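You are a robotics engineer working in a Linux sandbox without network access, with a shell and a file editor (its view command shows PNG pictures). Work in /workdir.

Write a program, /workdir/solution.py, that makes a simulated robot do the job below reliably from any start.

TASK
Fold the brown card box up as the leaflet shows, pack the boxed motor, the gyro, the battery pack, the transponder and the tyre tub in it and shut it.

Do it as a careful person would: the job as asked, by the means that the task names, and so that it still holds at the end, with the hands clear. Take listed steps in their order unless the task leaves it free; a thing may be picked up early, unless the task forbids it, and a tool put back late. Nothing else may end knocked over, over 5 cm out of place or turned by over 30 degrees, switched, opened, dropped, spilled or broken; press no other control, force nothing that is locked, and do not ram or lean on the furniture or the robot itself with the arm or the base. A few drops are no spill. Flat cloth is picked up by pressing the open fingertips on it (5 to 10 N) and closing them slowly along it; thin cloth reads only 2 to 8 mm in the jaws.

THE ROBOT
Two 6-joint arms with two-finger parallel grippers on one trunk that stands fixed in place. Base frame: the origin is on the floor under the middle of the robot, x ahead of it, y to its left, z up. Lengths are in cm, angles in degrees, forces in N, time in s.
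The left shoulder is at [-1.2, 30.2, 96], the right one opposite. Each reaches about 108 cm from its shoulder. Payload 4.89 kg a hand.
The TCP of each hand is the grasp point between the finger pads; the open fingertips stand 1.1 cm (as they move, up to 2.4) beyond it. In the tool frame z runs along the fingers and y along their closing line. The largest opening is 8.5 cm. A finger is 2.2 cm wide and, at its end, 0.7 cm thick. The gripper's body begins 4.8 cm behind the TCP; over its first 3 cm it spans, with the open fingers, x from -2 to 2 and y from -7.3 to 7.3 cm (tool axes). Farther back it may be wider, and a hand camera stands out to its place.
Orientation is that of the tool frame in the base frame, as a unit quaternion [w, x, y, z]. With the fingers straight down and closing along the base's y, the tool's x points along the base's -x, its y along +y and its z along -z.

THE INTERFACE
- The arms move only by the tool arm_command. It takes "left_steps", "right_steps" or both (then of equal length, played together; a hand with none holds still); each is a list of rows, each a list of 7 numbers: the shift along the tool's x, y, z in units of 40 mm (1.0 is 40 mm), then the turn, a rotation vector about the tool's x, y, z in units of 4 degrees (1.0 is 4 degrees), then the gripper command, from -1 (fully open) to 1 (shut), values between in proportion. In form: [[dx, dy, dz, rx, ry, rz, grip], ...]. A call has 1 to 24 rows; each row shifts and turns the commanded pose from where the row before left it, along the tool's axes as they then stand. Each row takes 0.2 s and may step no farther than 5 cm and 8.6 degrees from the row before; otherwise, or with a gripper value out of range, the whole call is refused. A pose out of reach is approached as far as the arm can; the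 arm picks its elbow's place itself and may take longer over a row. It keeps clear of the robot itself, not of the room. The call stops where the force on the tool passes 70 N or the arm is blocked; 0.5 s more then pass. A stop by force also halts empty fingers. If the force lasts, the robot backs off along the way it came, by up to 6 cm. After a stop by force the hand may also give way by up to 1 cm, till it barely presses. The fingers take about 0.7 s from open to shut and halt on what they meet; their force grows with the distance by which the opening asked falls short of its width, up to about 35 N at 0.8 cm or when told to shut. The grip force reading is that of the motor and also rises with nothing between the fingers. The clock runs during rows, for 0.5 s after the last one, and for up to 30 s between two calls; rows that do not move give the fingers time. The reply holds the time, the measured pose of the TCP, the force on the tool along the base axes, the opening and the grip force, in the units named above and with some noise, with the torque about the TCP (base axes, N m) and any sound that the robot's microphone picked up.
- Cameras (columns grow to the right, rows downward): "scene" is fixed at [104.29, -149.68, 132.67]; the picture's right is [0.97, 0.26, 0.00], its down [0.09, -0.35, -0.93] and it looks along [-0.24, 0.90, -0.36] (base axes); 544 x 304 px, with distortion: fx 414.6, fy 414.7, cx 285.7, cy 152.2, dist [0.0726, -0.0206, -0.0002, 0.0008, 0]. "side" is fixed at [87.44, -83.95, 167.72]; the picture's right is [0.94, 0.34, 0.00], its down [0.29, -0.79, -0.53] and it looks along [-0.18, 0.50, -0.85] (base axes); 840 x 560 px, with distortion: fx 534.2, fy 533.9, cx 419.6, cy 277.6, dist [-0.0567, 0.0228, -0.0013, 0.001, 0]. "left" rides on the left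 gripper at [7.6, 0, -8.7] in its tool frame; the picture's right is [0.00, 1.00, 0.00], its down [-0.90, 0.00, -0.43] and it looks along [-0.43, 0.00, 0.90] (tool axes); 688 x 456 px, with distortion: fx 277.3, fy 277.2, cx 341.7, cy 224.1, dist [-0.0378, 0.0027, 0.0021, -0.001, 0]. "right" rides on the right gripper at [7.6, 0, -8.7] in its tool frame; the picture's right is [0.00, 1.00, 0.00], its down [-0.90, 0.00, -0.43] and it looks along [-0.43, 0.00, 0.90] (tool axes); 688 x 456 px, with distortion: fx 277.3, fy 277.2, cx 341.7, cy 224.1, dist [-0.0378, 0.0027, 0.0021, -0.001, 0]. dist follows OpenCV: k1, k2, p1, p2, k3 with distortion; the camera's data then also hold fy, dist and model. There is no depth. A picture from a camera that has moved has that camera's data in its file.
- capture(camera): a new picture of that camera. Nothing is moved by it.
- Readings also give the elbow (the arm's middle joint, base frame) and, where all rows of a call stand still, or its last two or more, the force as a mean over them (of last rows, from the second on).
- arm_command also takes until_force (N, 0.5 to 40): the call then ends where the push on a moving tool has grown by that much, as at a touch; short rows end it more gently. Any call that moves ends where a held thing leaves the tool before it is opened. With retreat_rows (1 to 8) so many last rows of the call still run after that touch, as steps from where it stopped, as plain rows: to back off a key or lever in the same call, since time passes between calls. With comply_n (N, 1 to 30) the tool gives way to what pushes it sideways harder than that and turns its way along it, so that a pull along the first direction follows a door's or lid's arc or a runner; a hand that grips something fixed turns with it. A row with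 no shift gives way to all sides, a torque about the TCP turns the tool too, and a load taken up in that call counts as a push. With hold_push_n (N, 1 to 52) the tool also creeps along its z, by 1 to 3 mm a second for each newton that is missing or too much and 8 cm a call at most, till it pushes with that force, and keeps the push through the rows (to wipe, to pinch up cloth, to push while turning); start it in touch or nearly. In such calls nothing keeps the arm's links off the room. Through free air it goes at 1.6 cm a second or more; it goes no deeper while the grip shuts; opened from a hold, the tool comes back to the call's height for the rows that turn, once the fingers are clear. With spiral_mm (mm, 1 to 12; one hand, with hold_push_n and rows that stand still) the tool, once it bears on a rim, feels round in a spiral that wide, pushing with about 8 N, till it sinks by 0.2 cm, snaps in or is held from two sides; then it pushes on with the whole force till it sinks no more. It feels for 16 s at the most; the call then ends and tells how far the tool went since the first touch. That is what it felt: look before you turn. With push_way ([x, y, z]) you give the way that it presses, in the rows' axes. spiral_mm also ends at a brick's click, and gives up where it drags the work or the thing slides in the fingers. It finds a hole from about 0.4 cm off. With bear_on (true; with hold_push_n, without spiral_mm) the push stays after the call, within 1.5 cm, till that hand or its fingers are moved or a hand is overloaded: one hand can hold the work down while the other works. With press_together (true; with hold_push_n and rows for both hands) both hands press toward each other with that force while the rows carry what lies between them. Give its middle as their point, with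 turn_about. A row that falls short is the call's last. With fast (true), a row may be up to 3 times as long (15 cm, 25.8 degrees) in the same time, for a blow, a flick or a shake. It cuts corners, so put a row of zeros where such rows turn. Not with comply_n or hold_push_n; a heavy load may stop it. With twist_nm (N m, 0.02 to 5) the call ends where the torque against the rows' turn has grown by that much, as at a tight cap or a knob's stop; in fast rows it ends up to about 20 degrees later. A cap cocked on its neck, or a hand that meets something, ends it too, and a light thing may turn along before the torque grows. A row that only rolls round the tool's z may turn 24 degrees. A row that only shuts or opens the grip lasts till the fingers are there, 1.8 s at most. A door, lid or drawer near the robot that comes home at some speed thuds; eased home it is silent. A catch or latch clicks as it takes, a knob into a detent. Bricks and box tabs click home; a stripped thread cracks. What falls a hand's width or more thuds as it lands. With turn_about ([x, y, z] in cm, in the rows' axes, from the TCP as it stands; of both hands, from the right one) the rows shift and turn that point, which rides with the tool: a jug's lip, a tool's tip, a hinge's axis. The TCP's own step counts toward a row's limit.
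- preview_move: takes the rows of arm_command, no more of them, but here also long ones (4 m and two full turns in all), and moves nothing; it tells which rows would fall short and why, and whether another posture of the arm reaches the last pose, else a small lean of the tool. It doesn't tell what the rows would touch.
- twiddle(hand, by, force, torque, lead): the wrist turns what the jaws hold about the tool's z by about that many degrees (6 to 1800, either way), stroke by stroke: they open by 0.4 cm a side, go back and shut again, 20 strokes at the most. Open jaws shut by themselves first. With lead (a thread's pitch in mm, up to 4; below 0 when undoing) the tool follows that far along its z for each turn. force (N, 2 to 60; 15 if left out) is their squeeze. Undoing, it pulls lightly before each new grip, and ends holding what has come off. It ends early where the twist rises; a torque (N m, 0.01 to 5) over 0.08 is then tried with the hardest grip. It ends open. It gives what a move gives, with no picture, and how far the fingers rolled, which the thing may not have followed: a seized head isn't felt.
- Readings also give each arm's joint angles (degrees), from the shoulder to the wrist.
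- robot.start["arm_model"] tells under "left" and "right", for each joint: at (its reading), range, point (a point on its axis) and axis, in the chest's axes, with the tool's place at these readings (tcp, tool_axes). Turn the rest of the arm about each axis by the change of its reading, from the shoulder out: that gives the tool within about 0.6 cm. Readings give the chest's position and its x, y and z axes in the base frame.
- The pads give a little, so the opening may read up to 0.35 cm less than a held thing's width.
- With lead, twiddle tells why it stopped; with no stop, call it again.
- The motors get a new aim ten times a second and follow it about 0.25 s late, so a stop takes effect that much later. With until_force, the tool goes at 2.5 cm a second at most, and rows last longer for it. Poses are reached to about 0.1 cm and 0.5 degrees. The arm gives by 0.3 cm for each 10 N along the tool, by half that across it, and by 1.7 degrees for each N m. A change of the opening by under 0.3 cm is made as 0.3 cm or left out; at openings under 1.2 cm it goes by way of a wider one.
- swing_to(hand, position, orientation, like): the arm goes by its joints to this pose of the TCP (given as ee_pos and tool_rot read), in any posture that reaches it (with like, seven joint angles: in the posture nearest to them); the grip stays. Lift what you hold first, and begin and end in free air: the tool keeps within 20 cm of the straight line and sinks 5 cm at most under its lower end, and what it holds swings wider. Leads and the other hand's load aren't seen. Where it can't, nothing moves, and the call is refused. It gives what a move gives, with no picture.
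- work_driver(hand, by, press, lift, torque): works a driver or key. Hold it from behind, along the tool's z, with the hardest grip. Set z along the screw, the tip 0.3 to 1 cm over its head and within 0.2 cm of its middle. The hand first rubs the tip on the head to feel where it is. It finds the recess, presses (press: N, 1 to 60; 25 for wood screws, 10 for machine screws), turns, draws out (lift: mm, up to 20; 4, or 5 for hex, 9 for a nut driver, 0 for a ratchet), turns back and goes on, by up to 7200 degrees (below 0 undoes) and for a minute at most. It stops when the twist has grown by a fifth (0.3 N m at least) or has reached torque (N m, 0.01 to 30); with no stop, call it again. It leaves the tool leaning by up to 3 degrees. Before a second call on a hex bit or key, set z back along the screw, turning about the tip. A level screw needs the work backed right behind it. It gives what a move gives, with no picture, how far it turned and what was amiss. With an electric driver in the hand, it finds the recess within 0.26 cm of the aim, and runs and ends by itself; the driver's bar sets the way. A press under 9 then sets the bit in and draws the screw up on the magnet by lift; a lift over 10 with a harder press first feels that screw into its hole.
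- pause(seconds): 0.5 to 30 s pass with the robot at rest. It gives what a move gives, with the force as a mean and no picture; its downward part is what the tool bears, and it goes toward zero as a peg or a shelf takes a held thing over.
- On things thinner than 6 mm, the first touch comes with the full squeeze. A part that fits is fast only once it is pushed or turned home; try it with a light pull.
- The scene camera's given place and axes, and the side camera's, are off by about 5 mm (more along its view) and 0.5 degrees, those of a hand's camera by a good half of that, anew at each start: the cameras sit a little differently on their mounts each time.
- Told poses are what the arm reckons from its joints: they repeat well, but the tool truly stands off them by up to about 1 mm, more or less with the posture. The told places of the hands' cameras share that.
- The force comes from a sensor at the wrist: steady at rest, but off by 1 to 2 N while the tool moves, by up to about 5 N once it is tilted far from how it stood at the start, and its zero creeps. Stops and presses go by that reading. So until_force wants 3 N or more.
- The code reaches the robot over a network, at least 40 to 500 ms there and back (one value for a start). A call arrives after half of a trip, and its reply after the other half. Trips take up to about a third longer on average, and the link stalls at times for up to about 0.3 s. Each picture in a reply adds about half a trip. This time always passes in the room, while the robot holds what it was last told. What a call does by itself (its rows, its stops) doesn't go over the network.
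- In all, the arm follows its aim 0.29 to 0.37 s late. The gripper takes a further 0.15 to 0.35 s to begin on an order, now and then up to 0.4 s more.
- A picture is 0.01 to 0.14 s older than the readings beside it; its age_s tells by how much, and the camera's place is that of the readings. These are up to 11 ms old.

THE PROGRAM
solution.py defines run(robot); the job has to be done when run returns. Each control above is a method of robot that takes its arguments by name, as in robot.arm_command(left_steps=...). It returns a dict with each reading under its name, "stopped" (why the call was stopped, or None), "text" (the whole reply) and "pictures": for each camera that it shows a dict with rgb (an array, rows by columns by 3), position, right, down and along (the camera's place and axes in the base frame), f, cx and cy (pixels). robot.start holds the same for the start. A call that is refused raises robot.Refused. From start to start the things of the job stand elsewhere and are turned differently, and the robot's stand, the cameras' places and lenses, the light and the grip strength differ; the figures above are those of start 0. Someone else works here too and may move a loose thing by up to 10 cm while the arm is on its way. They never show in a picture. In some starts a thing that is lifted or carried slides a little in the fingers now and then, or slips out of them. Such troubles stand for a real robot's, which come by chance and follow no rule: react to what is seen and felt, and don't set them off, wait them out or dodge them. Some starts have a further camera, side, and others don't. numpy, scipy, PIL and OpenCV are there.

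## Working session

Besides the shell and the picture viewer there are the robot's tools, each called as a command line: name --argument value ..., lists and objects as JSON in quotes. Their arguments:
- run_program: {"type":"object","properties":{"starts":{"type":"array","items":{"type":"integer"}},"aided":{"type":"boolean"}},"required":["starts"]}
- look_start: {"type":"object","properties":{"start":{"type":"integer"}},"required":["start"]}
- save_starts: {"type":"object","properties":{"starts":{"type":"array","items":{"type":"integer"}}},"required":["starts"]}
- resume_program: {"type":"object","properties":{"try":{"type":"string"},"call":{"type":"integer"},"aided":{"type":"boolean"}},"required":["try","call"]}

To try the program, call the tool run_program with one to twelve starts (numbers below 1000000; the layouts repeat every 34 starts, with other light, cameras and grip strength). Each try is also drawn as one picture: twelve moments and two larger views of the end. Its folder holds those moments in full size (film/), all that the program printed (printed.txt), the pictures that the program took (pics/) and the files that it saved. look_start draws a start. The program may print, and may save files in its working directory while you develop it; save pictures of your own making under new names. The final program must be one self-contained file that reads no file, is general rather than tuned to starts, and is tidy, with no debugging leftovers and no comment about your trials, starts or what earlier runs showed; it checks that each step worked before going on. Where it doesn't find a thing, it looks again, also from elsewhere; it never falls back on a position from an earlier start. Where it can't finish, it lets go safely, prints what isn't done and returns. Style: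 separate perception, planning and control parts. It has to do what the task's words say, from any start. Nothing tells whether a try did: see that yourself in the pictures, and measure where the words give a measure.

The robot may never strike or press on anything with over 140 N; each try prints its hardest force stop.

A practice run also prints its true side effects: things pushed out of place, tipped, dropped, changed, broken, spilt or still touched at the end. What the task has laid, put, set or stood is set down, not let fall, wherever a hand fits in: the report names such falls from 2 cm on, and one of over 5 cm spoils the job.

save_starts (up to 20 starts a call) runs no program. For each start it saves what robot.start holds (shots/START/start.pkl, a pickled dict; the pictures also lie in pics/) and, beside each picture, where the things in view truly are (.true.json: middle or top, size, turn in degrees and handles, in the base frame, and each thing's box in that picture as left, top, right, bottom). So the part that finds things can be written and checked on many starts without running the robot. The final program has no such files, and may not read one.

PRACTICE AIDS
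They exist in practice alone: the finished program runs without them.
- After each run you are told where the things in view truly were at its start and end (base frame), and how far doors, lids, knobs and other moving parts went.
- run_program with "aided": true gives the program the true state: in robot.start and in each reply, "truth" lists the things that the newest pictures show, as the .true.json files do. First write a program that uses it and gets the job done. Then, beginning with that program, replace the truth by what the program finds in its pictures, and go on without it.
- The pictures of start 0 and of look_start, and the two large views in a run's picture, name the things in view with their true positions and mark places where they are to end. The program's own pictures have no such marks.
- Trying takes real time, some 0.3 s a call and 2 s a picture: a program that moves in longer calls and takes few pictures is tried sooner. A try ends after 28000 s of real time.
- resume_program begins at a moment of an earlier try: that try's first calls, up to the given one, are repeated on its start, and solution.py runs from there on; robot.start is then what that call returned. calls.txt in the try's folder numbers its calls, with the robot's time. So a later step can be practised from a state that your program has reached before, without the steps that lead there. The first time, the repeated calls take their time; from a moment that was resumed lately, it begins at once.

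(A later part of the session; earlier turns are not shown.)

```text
truly, at the start (base frame, cm): brown card box middle [76.0, -31.5, 74.1], turned 47.0 degrees; boxed motor middle [103.4, -39.4, 75.2], turned 159.0 degrees; brown card box inside top [75.8, -31.4, 74.3], turned 47.0 degrees; gyro middle [87.4, -53.2, 75.0], turned -92.0 degrees; battery pack middle [104.8, -48.3, 75.2], turned 26.0 degrees; transponder middle [43.9, 4.4, 75.0], turned 61.0 degrees; tyre tub middle [54.1, 0.7, 75.1], turned -160.0 degrees; brown card box left back ear middle [60.4, -33.6, 74.1], turned to 0.0 degrees (shut 90.0, open 0.0); brown card box left side middle [67.6, -40.4, 74.1], turned to 0.0 degrees (shut 90.0, open 0.0); brown card box lid flap middle [55.2, -12.1, 74.1], turned to 0.0 degrees (shut 90.0, open 0.0); brown card box left lid wing middle [53.9, -26.1, 74.1], turned to 0.0 degrees (shut 90.0, open 0.0); brown card box right lid wing middle [69.2, -9.9, 74.1], turned to 0.0 degrees (shut 90.0, open 0.0); brown card box left front ear middle [74.9, -47.3, 74.1], turned to -0.0 degrees (shut 90.0, open 0.0); brown card box lid middle [61.8, -18.2, 74.1], turned to 0.0 degrees (shut 90.0, open 0.0); brown card box back wall middle [68.7, -24.7, 74.1], turned to -0.0 degrees (shut 90.0, open 0.0); card box leaflet middle [89.8, -9.1, 88.5], turned -45.0 degrees
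truly, at the end (base frame, cm): brown card box middle [68.2, -23.1, 74.1], turned 47.0 degrees; boxed motor middle [69.2, -25.5, 75.5], turned 138.0 degrees; brown card box inside top [68.0, -23.0, 74.3], turned 47.0 degrees; gyro middle [68.8, -17.8, 75.3], turned -43.0 degrees; battery pack middle [65.3, -21.9, 75.5], turned 137.0 degrees; transponder middle [73.2, -22.0, 75.3], turned 137.0 degrees; tyre tub middle [63.7, -27.0, 75.4], turned -163.0 degrees; brown card box left lid wing middle [61.7, -29.4, 77.0], turned to 95.6 degrees (shut 90.0, open 0.0); brown card box left side middle [61.6, -30.2, 76.7], turned to 90.0 degrees (shut 90.0, open 0.0); brown card box left back ear middle [58.4, -23.3, 76.7], turned to 89.5 degrees (shut 90.0, open 0.0); brown card box left front ear middle [68.8, -32.8, 76.7], turned to 89.6 degrees (shut 90.0, open 0.0); brown card box lid middle [67.7, -22.6, 79.0], turned to 94.7 degrees (shut 90.0, open 0.0); brown card box wall top middle [73.4, -27.9, 79.3], turned to 88.9 degrees (shut 90.0, open 0.0); brown card box lid flap middle [72.8, -27.4, 76.6], turned to 84.0 degrees (shut 90.0, open 0.0); brown card box inner wall middle [73.1, -27.7, 76.8], turned to 91.2 degrees (shut 90.0, open 0.0); brown card box back wall middle [62.7, -18.0, 76.7], turned to 87.7 degrees (shut 90.0, open 0.0)
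truly, parts that move: brown card box left back ear turns from 90 (shut) to 0 (open) degrees: 0 at the start, -39.8 to 164.3 on the way, 89.5 at the end; brown card box left side turns from 90 (shut) to 0 (open) degrees: 0 at the start, -0.1 to 147.2 on the way, 90 at the end; brown card box lid flap turns from 90 (shut) to 0 (open) degrees: 0 at the start, 0 to 93.9 on the way, 84 at the end; brown card box left lid wing turns from 90 (shut) to 0 (open) degrees: 0 at the start, 0 to 166.7 on the way, 95.6 at the end; brown card box right lid wing turns from 90 (shut) to 0 (open) degrees: 0 at the start, 0 to 167.1 on the way, 95.9 at the end; brown card box left front ear turns from 90 (shut) to 0 (open) degrees: -0 at the start, -39.8 to 165.9 on the way, 89.6 at the end; brown card box lid turns from 90 (shut) to 0 (open) degrees: 0 at the start, -0.6 to 94.7 on the way, 94.7 at the end; brown card box back wall turns from 90 (shut) to 0 (open) degrees: -0 at the start, -0.2 to 90.6 on the way, 87.7 at the end
The box is folded, packed and shut.

start 640: the program ran to its end; ended at 1619 s after 606 calls; force stops 1, the hardest at 70 N; side effects: none; picture: runs/108_start640/film.png
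truly, at the start (base frame, cm): brown card box middle [76.0, 32.9, 74.1], turned 85.0 degrees; boxed motor middle [104.8, 23.6, 75.2], turned 146.0 degrees; brown card box inside top [75.8, 32.9, 74.3], turned 85.0 degrees; gyro middle [107.4, 55.2, 75.0], turned -15.0 degrees; battery pack middle [102.9, 31.3, 75.2], turned 45.0 degrees; transponder middle [45.1, 21.5, 75.0], turned 47.0 degrees; tyre tub middle [39.0, 39.7, 75.1], turned 80.0 degrees; card box leaflet middle [70.0, 57.1, 88.5], turned 0.0 degrees; brown card box right lid wing middle [57.2, 45.6, 74.1], turned to 0.0 degrees (shut 90.0, open 0.0); brown card box lid flap middle [47.7, 35.2, 74.1], turned to 0.0 degrees (shut 90.0, open 0.0); brown card box lid middle [56.6, 34.5, 74.1], turned to 0.0 degrees (shut 90.0, open 0.0); brown card box right back ear middle [67.1, 45.9, 74.1], turned to 0.0 degrees (shut 90.0, open 0.0); brown card box back wall middle [66.1, 33.7, 74.1], turned to -0.0 degrees (shut 90.0, open 0.0); brown card box left lid wing middle [55.4, 23.4, 74.1], turned to 0.0 degrees (shut 90.0, open 0.0); brown card box left back ear middle [65.1, 21.5, 74.1], turned to 0.0 degrees (shut 90.0, open 0.0); brown card box right side middle [77.0, 45.1, 74.1], turned to 0.0 degrees (shut 90.0, open 0.0)
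truly, at the end (base frame, cm): brown card box middle [71.8, 28.8, 74.1], turned 118.0 degrees; boxed motor middle [74.5, 28.6, 75.5], turned -152.0 degrees; brown card box inside top [71.6, 28.7, 74.3], turned 118.0 degrees; gyro middle [72.4, 33.7, 75.3], turned 29.0 degrees; battery pack middle [66.9, 30.7, 75.5], turned 29.0 degrees; transponder middle [69.5, 26.1, 75.3], turned 29.0 degrees; tyre tub middle [73.9, 23.4, 75.4], turned 43.0 degrees; brown card box left lid wing middle [75.6, 20.6, 77.0], turned to 95.7 degrees (shut 90.0, open 0.0); brown card box left side middle [76.4, 20.3, 76.7], turned to 90.4 degrees (shut 90.0, open 0.0); brown card box left back ear middle [68.8, 19.4, 76.7], turned to 89.5 degrees (shut 90.0, open 0.0); brown card box left front ear middle [81.2, 26.2, 76.7], turned to 89.6 degrees (shut 90.0, open 0.0); brown card box lid middle [71.2, 28.4, 78.9], turned to 95.0 degrees (shut 90.0, open 0.0); brown card box back wall middle [65.2, 25.2, 76.7], turned to 87.7 degrees (shut 90.0, open 0.0); brown card box wall top middle [78.0, 32.1, 79.3], turned to 90.1 degrees (shut 90.0, open 0.0); brown card box lid flap middle [77.4, 31.8, 76.5], turned to 83.2 degrees (shut 90.0, open 0.0); brown card box inner wall middle [77.8, 32.0, 76.7], turned to 90.4 degrees (shut 90.0, open 0.0)
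truly, parts that move: brown card box right lid wing turns from 90 (shut) to 0 (open) degrees: 0 at the start, 0 to 167.6 on the way, 96 at the end; brown card box lid flap turns from 90 (shut) to 0 (open) degrees: 0 at the start, 0 to 95.3 on the way, 83.2 at the end; brown card box lid turns from 90 (shut) to 0 (open) degrees: 0 at the start, -0.9 to 95 on the way, 95 at the end; brown card box right back ear turns from 90 (shut) to 0 (open) degrees: 0 at the start, -42 to 164 on the way, 89.5 at the end; brown card box back wall turns from 90 (shut) to 0 (open) degrees: -0 at the start, -0.2 to 90.6 on the way, 87.7 at the end; brown card box left lid wing turns from 90 (shut) to 0 (open) degrees: 0 at the start, 0 to 167.7 on the way, 95.7 at the end; brown card box left back ear turns from 90 (shut) to 0 (open) degrees: 0 at the start, -43.6 to 164.8 on the way, 89.5 at the end; brown card box right side turns from 90 (shut) to 0 (open) degrees: 0 at the start, 0 to 147.8 on the way, 90.4 at the end
The box is folded, packed and shut.

start 641: the program ran to its end; ended at 1417 s after 516 calls; force stops 0; side effects: none; picture: runs/108_start641/film.png
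truly, at the start (base frame, cm): brown card box middle [76.5, -31.1, 74.1], turned 48.0 degrees; boxed motor middle [101.5, -39.0, 75.2], turned -139.0 degrees; brown card box inside top [76.4, -31.0, 74.3], turned 48.0 degrees; gyro middle [100.3, -54.5, 75.0], turned 46.0 degrees; battery pack middle [110.6, -32.0, 75.2], turned 53.0 degrees; transponder middle [62.2, 0.2, 75.0], turned 40.0 degrees; tyre tub middle [46.1, -10.0, 75.1], turned -94.0 degrees; brown card box right lid wing middle [69.2, -9.7, 74.1], turned to 0.0 degrees (shut 90.0, open 0.0); brown card box lid flap middle [55.3, -12.2, 74.1], turned to 0.0 degrees (shut 90.0, open 0.0); card box leaflet middle [89.8, -9.1, 88.5], turned -45.0 degrees; brown card box lid middle [62.0, -18.2, 74.1], turned to 0.0 degrees (shut 90.0, open 0.0); brown card box right back ear middle [77.3, -15.4, 74.1], turned to 0.0 degrees (shut 90.0, open 0.0); brown card box left side middle [68.4, -40.2, 74.1], turned to 0.0 degrees (shut 90.0, open 0.0); brown card box left back ear middle [61.0, -33.6, 74.1], turned to 0.0 degrees (shut 90.0, open 0.0); brown card box left front ear middle [75.8, -46.9, 74.1], turned to -0.0 degrees (shut 90.0, open 0.0); brown card box back wall middle [69.1, -24.5, 74.1], turned to -0.0 degrees (shut 90.0, open 0.0)
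truly, at the end (base frame, cm): brown card box middle [69.5, -29.4, 74.1], turned 48.0 degrees; boxed motor middle [69.9, -24.3, 75.5], turned 138.0 degrees; brown card box inside top [69.3, -29.3, 74.3], turned 48.0 degrees; gyro middle [66.2, -28.5, 75.3], turned 137.0 degrees; battery pack middle [70.4, -32.1, 75.5], turned -42.0 degrees; transponder middle [74.3, -28.3, 75.3], turned -43.0 degrees; tyre tub middle [65.1, -33.8, 75.4], turned -86.0 degrees; brown card box left back ear middle [59.6, -29.7, 76.7], turned to 89.5 degrees (shut 90.0, open 0.0); brown card box left lid wing middle [63.1, -35.8, 77.0], turned to 96.5 degrees (shut 90.0, open 0.0); brown card box left side middle [63.0, -36.6, 76.7], turned to 89.7 degrees (shut 90.0, open 0.0); brown card box back wall middle [63.9, -24.4, 76.7], turned to 87.8 degrees (shut 90.0, open 0.0); brown card box lid middle [68.9, -29.0, 78.9], turned to 94.9 degrees (shut 90.0, open 0.0); brown card box left front ear middle [70.2, -39.2, 76.7], turned to 89.6 degrees (shut 90.0, open 0.0); brown card box wall top middle [74.7, -34.2, 79.3], turned to 87.8 degrees (shut 90.0, open 0.0); brown card box right back ear middle [68.8, -19.6, 76.7], turned to 89.7 degrees (shut 90.0, open 0.0); brown card box right lid wing middle [75.2, -22.5, 77.0], turned to 96.1 degrees (shut 90.0, open 0.0)
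truly, parts that move: brown card box right lid wing turns from 90 (shut) to 0 (open) degrees: 0 at the start, 0 to 167.2 on the way, 96.1 at the end; brown card box lid flap turns from 90 (shut) to 0 (open) degrees: 0 at the start, 0 to 94.4 on the way, 83.3 at the end; brown card box lid turns from 90 (shut) to 0 (open) degrees: 0 at the start, -0.6 to 94.9 on the way, 94.9 at the end; brown card box right back ear turns from 90 (shut) to 0 (open) degrees: 0 at the start, -40.8 to 168.4 on the way, 89.7 at the end; brown card box left side turns from 90 (shut) to 0 (open) degrees: 0 at the start, -0.2 to 149.1 on the way, 89.7 at the end; brown card box left back ear turns from 90 (shut) to 0 (open) degrees: 0 at the start, -46.1 to 167.6 on the way, 89.5 at the end; brown card box left front ear turns from 90 (shut) to 0 (open) degrees: -0 at the start, -46.1 to 166 on the way, 89.6 at the end; brown card box back wall turns from 90 (shut) to 0 (open) degrees: -0 at the start, -0.2 to 90.7 on the way, 87.8 at the end
The box is folded, packed and shut.

start 642: the program ran to its end; ended at 1433 s after 528 calls; force stops 0; side effects: none; picture: runs/108_start642/film.png
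truly, at the start (base frame, cm): brown card box middle [78.6, -33.9, 74.1], turned 34.0 degrees; boxed motor middle [91.7, -56.9, 75.2], turned -30.0 degrees; brown card box inside top [78.5, -33.7, 74.3], turned 34.0 degrees; gyro middle [107.0, -37.6, 75.0], turned -141.0 degrees; battery pack middle [96.3, -51.5, 75.2], turned -159.0 degrees; transponder middle [38.2, -2.9, 75.0], turned -4.0 degrees; tyre tub middle [52.9, -12.6, 75.1], turned -11.0 degrees; brown card box lid flap middle [62.7, -10.3, 74.1], turned to 0.0 degrees (shut 90.0, open 0.0); brown card box left side middle [68.5, -40.7, 74.1], turned to 0.0 degrees (shut 90.0, open 0.0); brown card box lid middle [67.7, -17.8, 74.1], turned to 0.0 degrees (shut 90.0, open 0.0); brown card box left back ear middle [62.9, -32.5, 74.1], turned to 0.0 degrees (shut 90.0, open 0.0); brown card box right lid wing middle [76.8, -11.3, 74.1], turned to 0.0 degrees (shut 90.0, open 0.0); brown card box left front ear middle [74.1, -49.0, 74.1], turned to -0.0 degrees (shut 90.0, open 0.0); brown card box left lid wing middle [58.3, -23.8, 74.1], turned to 0.0 degrees (shut 90.0, open 0.0); card box leaflet middle [89.8, -9.1, 88.5], turned -45.0 degrees; brown card box back wall middle [73.0, -25.6, 74.1], turned to -0.0 degrees (shut 90.0, open 0.0)
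truly, at the end (base frame, cm): brown card box middle [68.4, -27.5, 74.1], turned 48.0 degrees; boxed motor middle [72.9, -25.9, 75.5], turned -42.0 degrees; brown card box inside top [68.3, -27.3, 74.3], turned 48.0 degrees; gyro middle [69.2, -29.5, 75.3], turned 137.0 degrees; battery pack middle [68.7, -21.7, 75.5], turned 137.0 degrees; transponder middle [65.2, -25.8, 75.3], turned -42.0 degrees; tyre tub middle [64.1, -31.2, 75.4], turned -3.0 degrees; brown card box left back ear middle [58.6, -27.7, 76.7], turned to 89.5 degrees (shut 90.0, open 0.0); brown card box left lid wing middle [62.0, -33.8, 77.1], turned to 95.9 degrees (shut 90.0, open 0.0); brown card box left side middle [61.9, -34.6, 76.7], turned to 89.7 degrees (shut 90.0, open 0.0); brown card box lid middle [67.9, -27.0, 79.0], turned to 94.2 degrees (shut 90.0, open 0.0); brown card box back wall middle [62.8, -22.4, 76.7], turned to 87.7 degrees (shut 90.0, open 0.0); brown card box left front ear middle [69.1, -37.2, 76.7], turned to 89.6 degrees (shut 90.0, open 0.0); brown card box wall top middle [73.6, -32.2, 79.3], turned to 89.3 degrees (shut 90.0, open 0.0); brown card box lid flap middle [73.0, -31.7, 76.7], turned to 85.1 degrees (shut 90.0, open 0.0); brown card box inner wall middle [73.4, -32.0, 76.8], turned to 90.3 degrees (shut 90.0, open 0.0)
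truly, parts that move: brown card box lid flap turns from 90 (shut) to 0 (open) degrees: 0 at the start, 0 to 94.9 on the way, 85.1 at the end; brown card box left side turns from 90 (shut) to 0 (open) degrees: 0 at the start, -0.1 to 148.6 on the way, 89.7 at the end; brown card box lid turns from 90 (shut) to 0 (open) degrees: 0 at the start, -0.5 to 94.2 on the way, 94.2 at the end; brown card box left back ear turns from 90 (shut) to 0 (open) degrees: 0 at the start, -44.2 to 162.8 on the way, 89.5 at the end; brown card box right lid wing turns from 90 (shut) to 0 (open) degrees: 0 at the start, 0 to 167.5 on the way, 95.8 at the end; brown card box left front ear turns from 90 (shut) to 0 (open) degrees: -0 at the start, -44.3 to 164.8 on the way, 89.6 at the end; brown card box left lid wing turns from 90 (shut) to 0 (open) degrees: 0 at the start, -0.2 to 167.5 on the way, 95.9 at the end; brown card box back wall turns from 90 (shut) to 0 (open) degrees: -0 at the start, -0.2 to 90.6 on the way, 87.7 at the end
The box is folded, packed and shut.

start 643: the program ran to its end; ended at 1482 s after 539 calls; force stops 0; side effects: none; picture: runs/108_start643/film.png
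truly, at the start (base frame, cm): brown card box middle [75.5, -28.7, 74.1], turned 36.0 degrees; boxed motor middle [87.1, -58.5, 75.2], turned -81.0 degrees; brown card box inside top [75.4, -28.6, 74.3], turned 36.0 degrees; gyro middle [111.0, -42.8, 75.0], turned -44.0 degrees; battery pack middle [102.0, -59.0, 75.2], turned -107.0 degrees; transponder middle [65.0, 13.4, 75.0], turned -98.0 degrees; tyre tub middle [45.1, 4.4, 75.1], turned -24.0 degrees; brown card box lid flap middle [58.9, -5.7, 74.1], turned to 0.0 degrees (shut 90.0, open 0.0); brown card box left side middle [65.6, -35.9, 74.1], turned to 0.0 degrees (shut 90.0, open 0.0); brown card box left front ear middle [71.5, -44.0, 74.1], turned to -0.0 degrees (shut 90.0, open 0.0); brown card box lid middle [64.2, -13.0, 74.1], turned to 0.0 degrees (shut 90.0, open 0.0); brown card box right lid wing middle [73.0, -6.2, 74.1], turned to 0.0 degrees (shut 90.0, open 0.0); brown card box left back ear middle [59.8, -27.8, 74.1], turned to 0.0 degrees (shut 90.0, open 0.0); brown card box left lid wing middle [55.0, -19.2, 74.1], turned to 0.0 degrees (shut 90.0, open 0.0); brown card box back wall middle [69.7, -20.6, 74.1], turned to -0.0 degrees (shut 90.0, open 0.0); card box leaflet middle [89.8, -9.1, 88.5], turned -45.0 degrees
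truly, at the end (base frame, cm): brown card box middle [67.4, -28.9, 74.1], turned 44.0 degrees; boxed motor middle [68.2, -23.5, 75.5], turned -46.0 degrees; brown card box inside top [67.3, -28.8, 74.3], turned 44.0 degrees; gyro middle [64.4, -26.9, 75.3], turned -46.0 degrees; battery pack middle [68.3, -31.4, 75.5], turned -46.0 degrees; transponder middle [72.1, -27.8, 75.3], turned -46.0 degrees; tyre tub middle [62.7, -32.6, 75.4], turned -17.0 degrees; brown card box right back ear middle [67.3, -19.1, 76.7], turned to 90.4 degrees (shut 90.0, open 0.0); brown card box right lid wing middle [73.5, -22.3, 77.0], turned to 95.6 degrees (shut 90.0, open 0.0); brown card box right side middle [74.3, -22.1, 76.7], turned to 89.6 degrees (shut 90.0, open 0.0); brown card box back wall middle [62.2, -23.5, 76.7], turned to 88.3 degrees (shut 90.0, open 0.0); brown card box lid middle [66.9, -28.4, 79.0], turned to 94.0 degrees (shut 90.0, open 0.0); card box leaflet middle [89.8, -9.1, 88.5], turned -45.0 degrees; brown card box left back ear middle [57.5, -28.5, 76.7], turned to 89.5 degrees (shut 90.0, open 0.0); brown card box right front ear middle [77.1, -29.3, 76.7], turned to 89.6 degrees (shut 90.0, open 0.0); brown card box wall top middle [72.3, -34.0, 79.3], turned to 90.1 degrees (shut 90.0, open 0.0)
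truly, parts that move: brown card box lid flap turns from 90 (shut) to 0 (open) degrees: 0 at the start, 0 to 93.8 on the way, 84.3 at the end; brown card box left side turns from 90 (shut) to 0 (open) degrees: 0 at the start, -0.1 to 147.9 on the way, 89.6 at the end; brown card box left front ear turns from 90 (shut) to 0 (open) degrees: -0 at the start, -41.7 to 165.2 on the way, 89.6 at the end; brown card box lid turns from 90 (shut) to 0 (open) degrees: 0 at the start, -0.6 to 94 on the way, 94 at the end; brown card box right lid wing turns from 90 (shut) to 0 (open) degrees: 0 at the start, 0 to 166.8 on the way, 95.6 at the end; brown card box left back ear turns from 90 (shut) to 0 (open) degrees: 0 at the start, -41.7 to 161.7 on the way, 89.5 at the end; brown card box left lid wing turns from 90 (shut) to 0 (open) degrees: 0 at the start, -0.2 to 167.5 on the way, 96 at the end; brown card box back wall turns from 90 (shut) to 0 (open) degrees: -0 at the start, -0.2 to 90.5 on the way, 88.3 at the end
Mishap: cannot find the transponder.
The box is folded, packed and shut.

start 644: the program ran to its end; ended at 1433 s after 501 calls; force stops 0; side effects: none; picture: runs/108_start644/film.png
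truly, at the start (base frame, cm): brown card box middle [79.0, -34.7, 74.1], turned 32.0 degrees; boxed motor middle [89.4, -57.6, 75.2], turned 105.0 degrees; brown card box inside top [78.9, -34.5, 74.3], turned 32.0 degrees; gyro middle [103.1, -47.1, 75.0], turned -84.0 degrees; battery pack middle [110.8, -49.8, 75.2], turned 105.0 degrees; transponder middle [54.9, 4.8, 75.0], turned -128.0 degrees; tyre tub middle [58.4, -0.5, 75.1], turned -140.0 degrees; brown card box lid flap middle [64.0, -10.5, 74.1], turned to 0.0 degrees (shut 90.0, open 0.0); brown card box left back ear middle [63.4, -32.7, 74.1], turned to 0.0 degrees (shut 90.0, open 0.0); brown card box left lid wing middle [59.1, -23.8, 74.1], turned to 0.0 degrees (shut 90.0, open 0.0); brown card box left side middle [68.6, -41.1, 74.1], turned to 0.0 degrees (shut 90.0, open 0.0); brown card box lid middle [68.7, -18.2, 74.1], turned to 0.0 degrees (shut 90.0, open 0.0); brown card box right lid wing middle [78.0, -12.0, 74.1], turned to 0.0 degrees (shut 90.0, open 0.0); card box leaflet middle [89.8, -9.1, 88.5], turned -45.0 degrees; brown card box left front ear middle [73.9, -49.6, 74.1], turned to -0.0 degrees (shut 90.0, open 0.0)
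truly, at the end (base frame, cm): brown card box middle [68.2, -27.3, 74.1], turned 42.0 degrees; boxed motor middle [72.8, -26.4, 75.5], turned 131.0 degrees; brown card box inside top [68.1, -27.2, 74.3], turned 42.0 degrees; gyro middle [65.3, -25.5, 75.3], turned -47.0 degrees; battery pack middle [69.0, -30.0, 75.5], turned 131.0 degrees; transponder middle [68.9, -22.1, 75.3], turned -48.0 degrees; tyre tub middle [64.0, -31.0, 75.4], turned -141.0 degrees; brown card box right lid wing middle [74.6, -20.9, 77.0], turned to 95.5 degrees (shut 90.0, open 0.0); brown card box right side middle [75.4, -20.9, 76.7], turned to 89.7 degrees (shut 90.0, open 0.0); brown card box lid middle [67.8, -26.8, 78.9], turned to 94.8 degrees (shut 90.0, open 0.0); brown card box right back ear middle [68.6, -17.5, 76.7], turned to 89.6 degrees (shut 90.0, open 0.0); card box leaflet middle [89.8, -9.1, 88.5], turned -45.0 degrees; brown card box right front ear middle [78.0, -28.1, 76.7], turned to 89.6 degrees (shut 90.0, open 0.0); brown card box wall top middle [72.9, -32.6, 79.3], turned to 89.3 degrees (shut 90.0, open 0.0); brown card box back wall middle [63.2, -21.7, 76.7], turned to 87.7 degrees (shut 90.0, open 0.0); brown card box inner wall middle [72.7, -32.4, 76.7], turned to 91.2 degrees (shut 90.0, open 0.0)
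truly, parts that move: brown card box lid flap turns from 90 (shut) to 0 (open) degrees: 0 at the start, 0 to 92.9 on the way, 83.4 at the end; brown card box left back ear turns from 90 (shut) to 0 (open) degrees: 0 at the start, -44.9 to 164.4 on the way, 89.5 at the end; brown card box left lid wing turns from 90 (shut) to 0 (open) degrees: 0 at the start, 0 to 166.9 on the way, 95.8 at the end; brown card box left side turns from 90 (shut) to 0 (open) degrees: 0 at the start, -0.1 to 148.8 on the way, 89.7 at the end; brown card box lid turns from 90 (shut) to 0 (open) degrees: 0 at the start, -0.7 to 94.8 on the way, 94.8 at the end; brown card box right lid wing turns from 90 (shut) to 0 (open) degrees: 0 at the start, 0 to 167 on the way, 95.5 at the end; brown card box left front ear turns from 90 (shut) to 0 (open) degrees: -0 at the start, -44.9 to 165.9 on the way, 89.6 at the end; brown card box front wall turns from 90 (shut) to 0 (open) degrees: -0 at the start, -0.1 to 90.5 on the way, 89.5 at the end
The box is folded, packed and shut.
```

```bash
cd /workdir; md5sum solution.py dev/solution_108.py; python3 -m py_compile solution.py && echo ok; wc -l solution.py; ls runs | grep '^108'; grep -n -i -E "truth|open\(|imwrite|\.save\(|TODO|debug" solution.py | head
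```

```text
c3f5254f1c0678590cf787c97c8bb09a  solution.py
c3f5254f1c0678590cf787c97c8bb09a  dev/solution_108.py
ok
2743 solution.py
108_start633
108_start634
108_start635
108_start636
108_start637
108_start638
108_start639
108_start640
108_start641
108_start642
108_start643
108_start644
```

View /workdir/runs/108_start640/film.png

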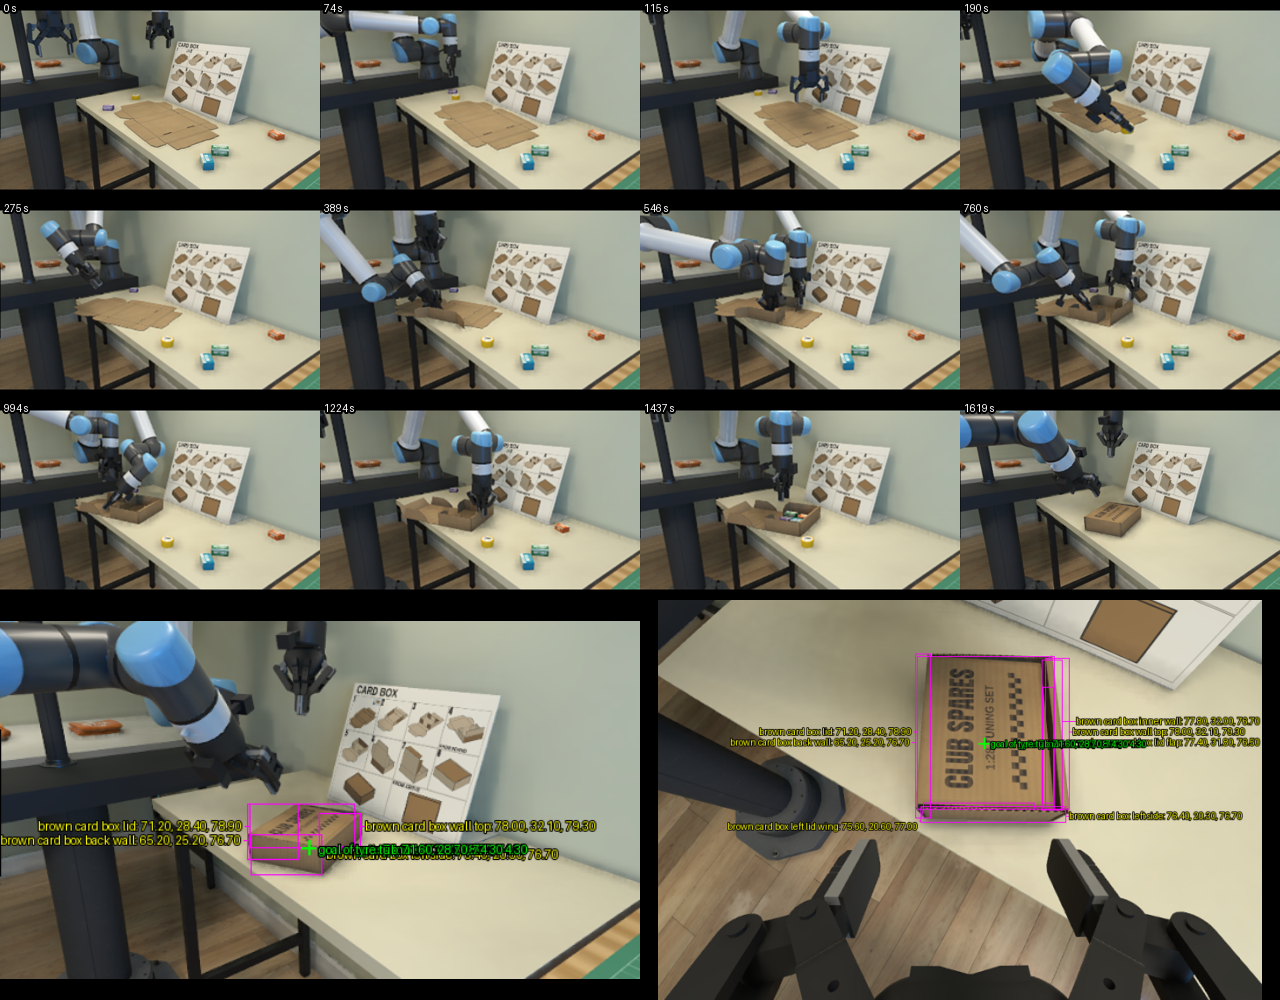

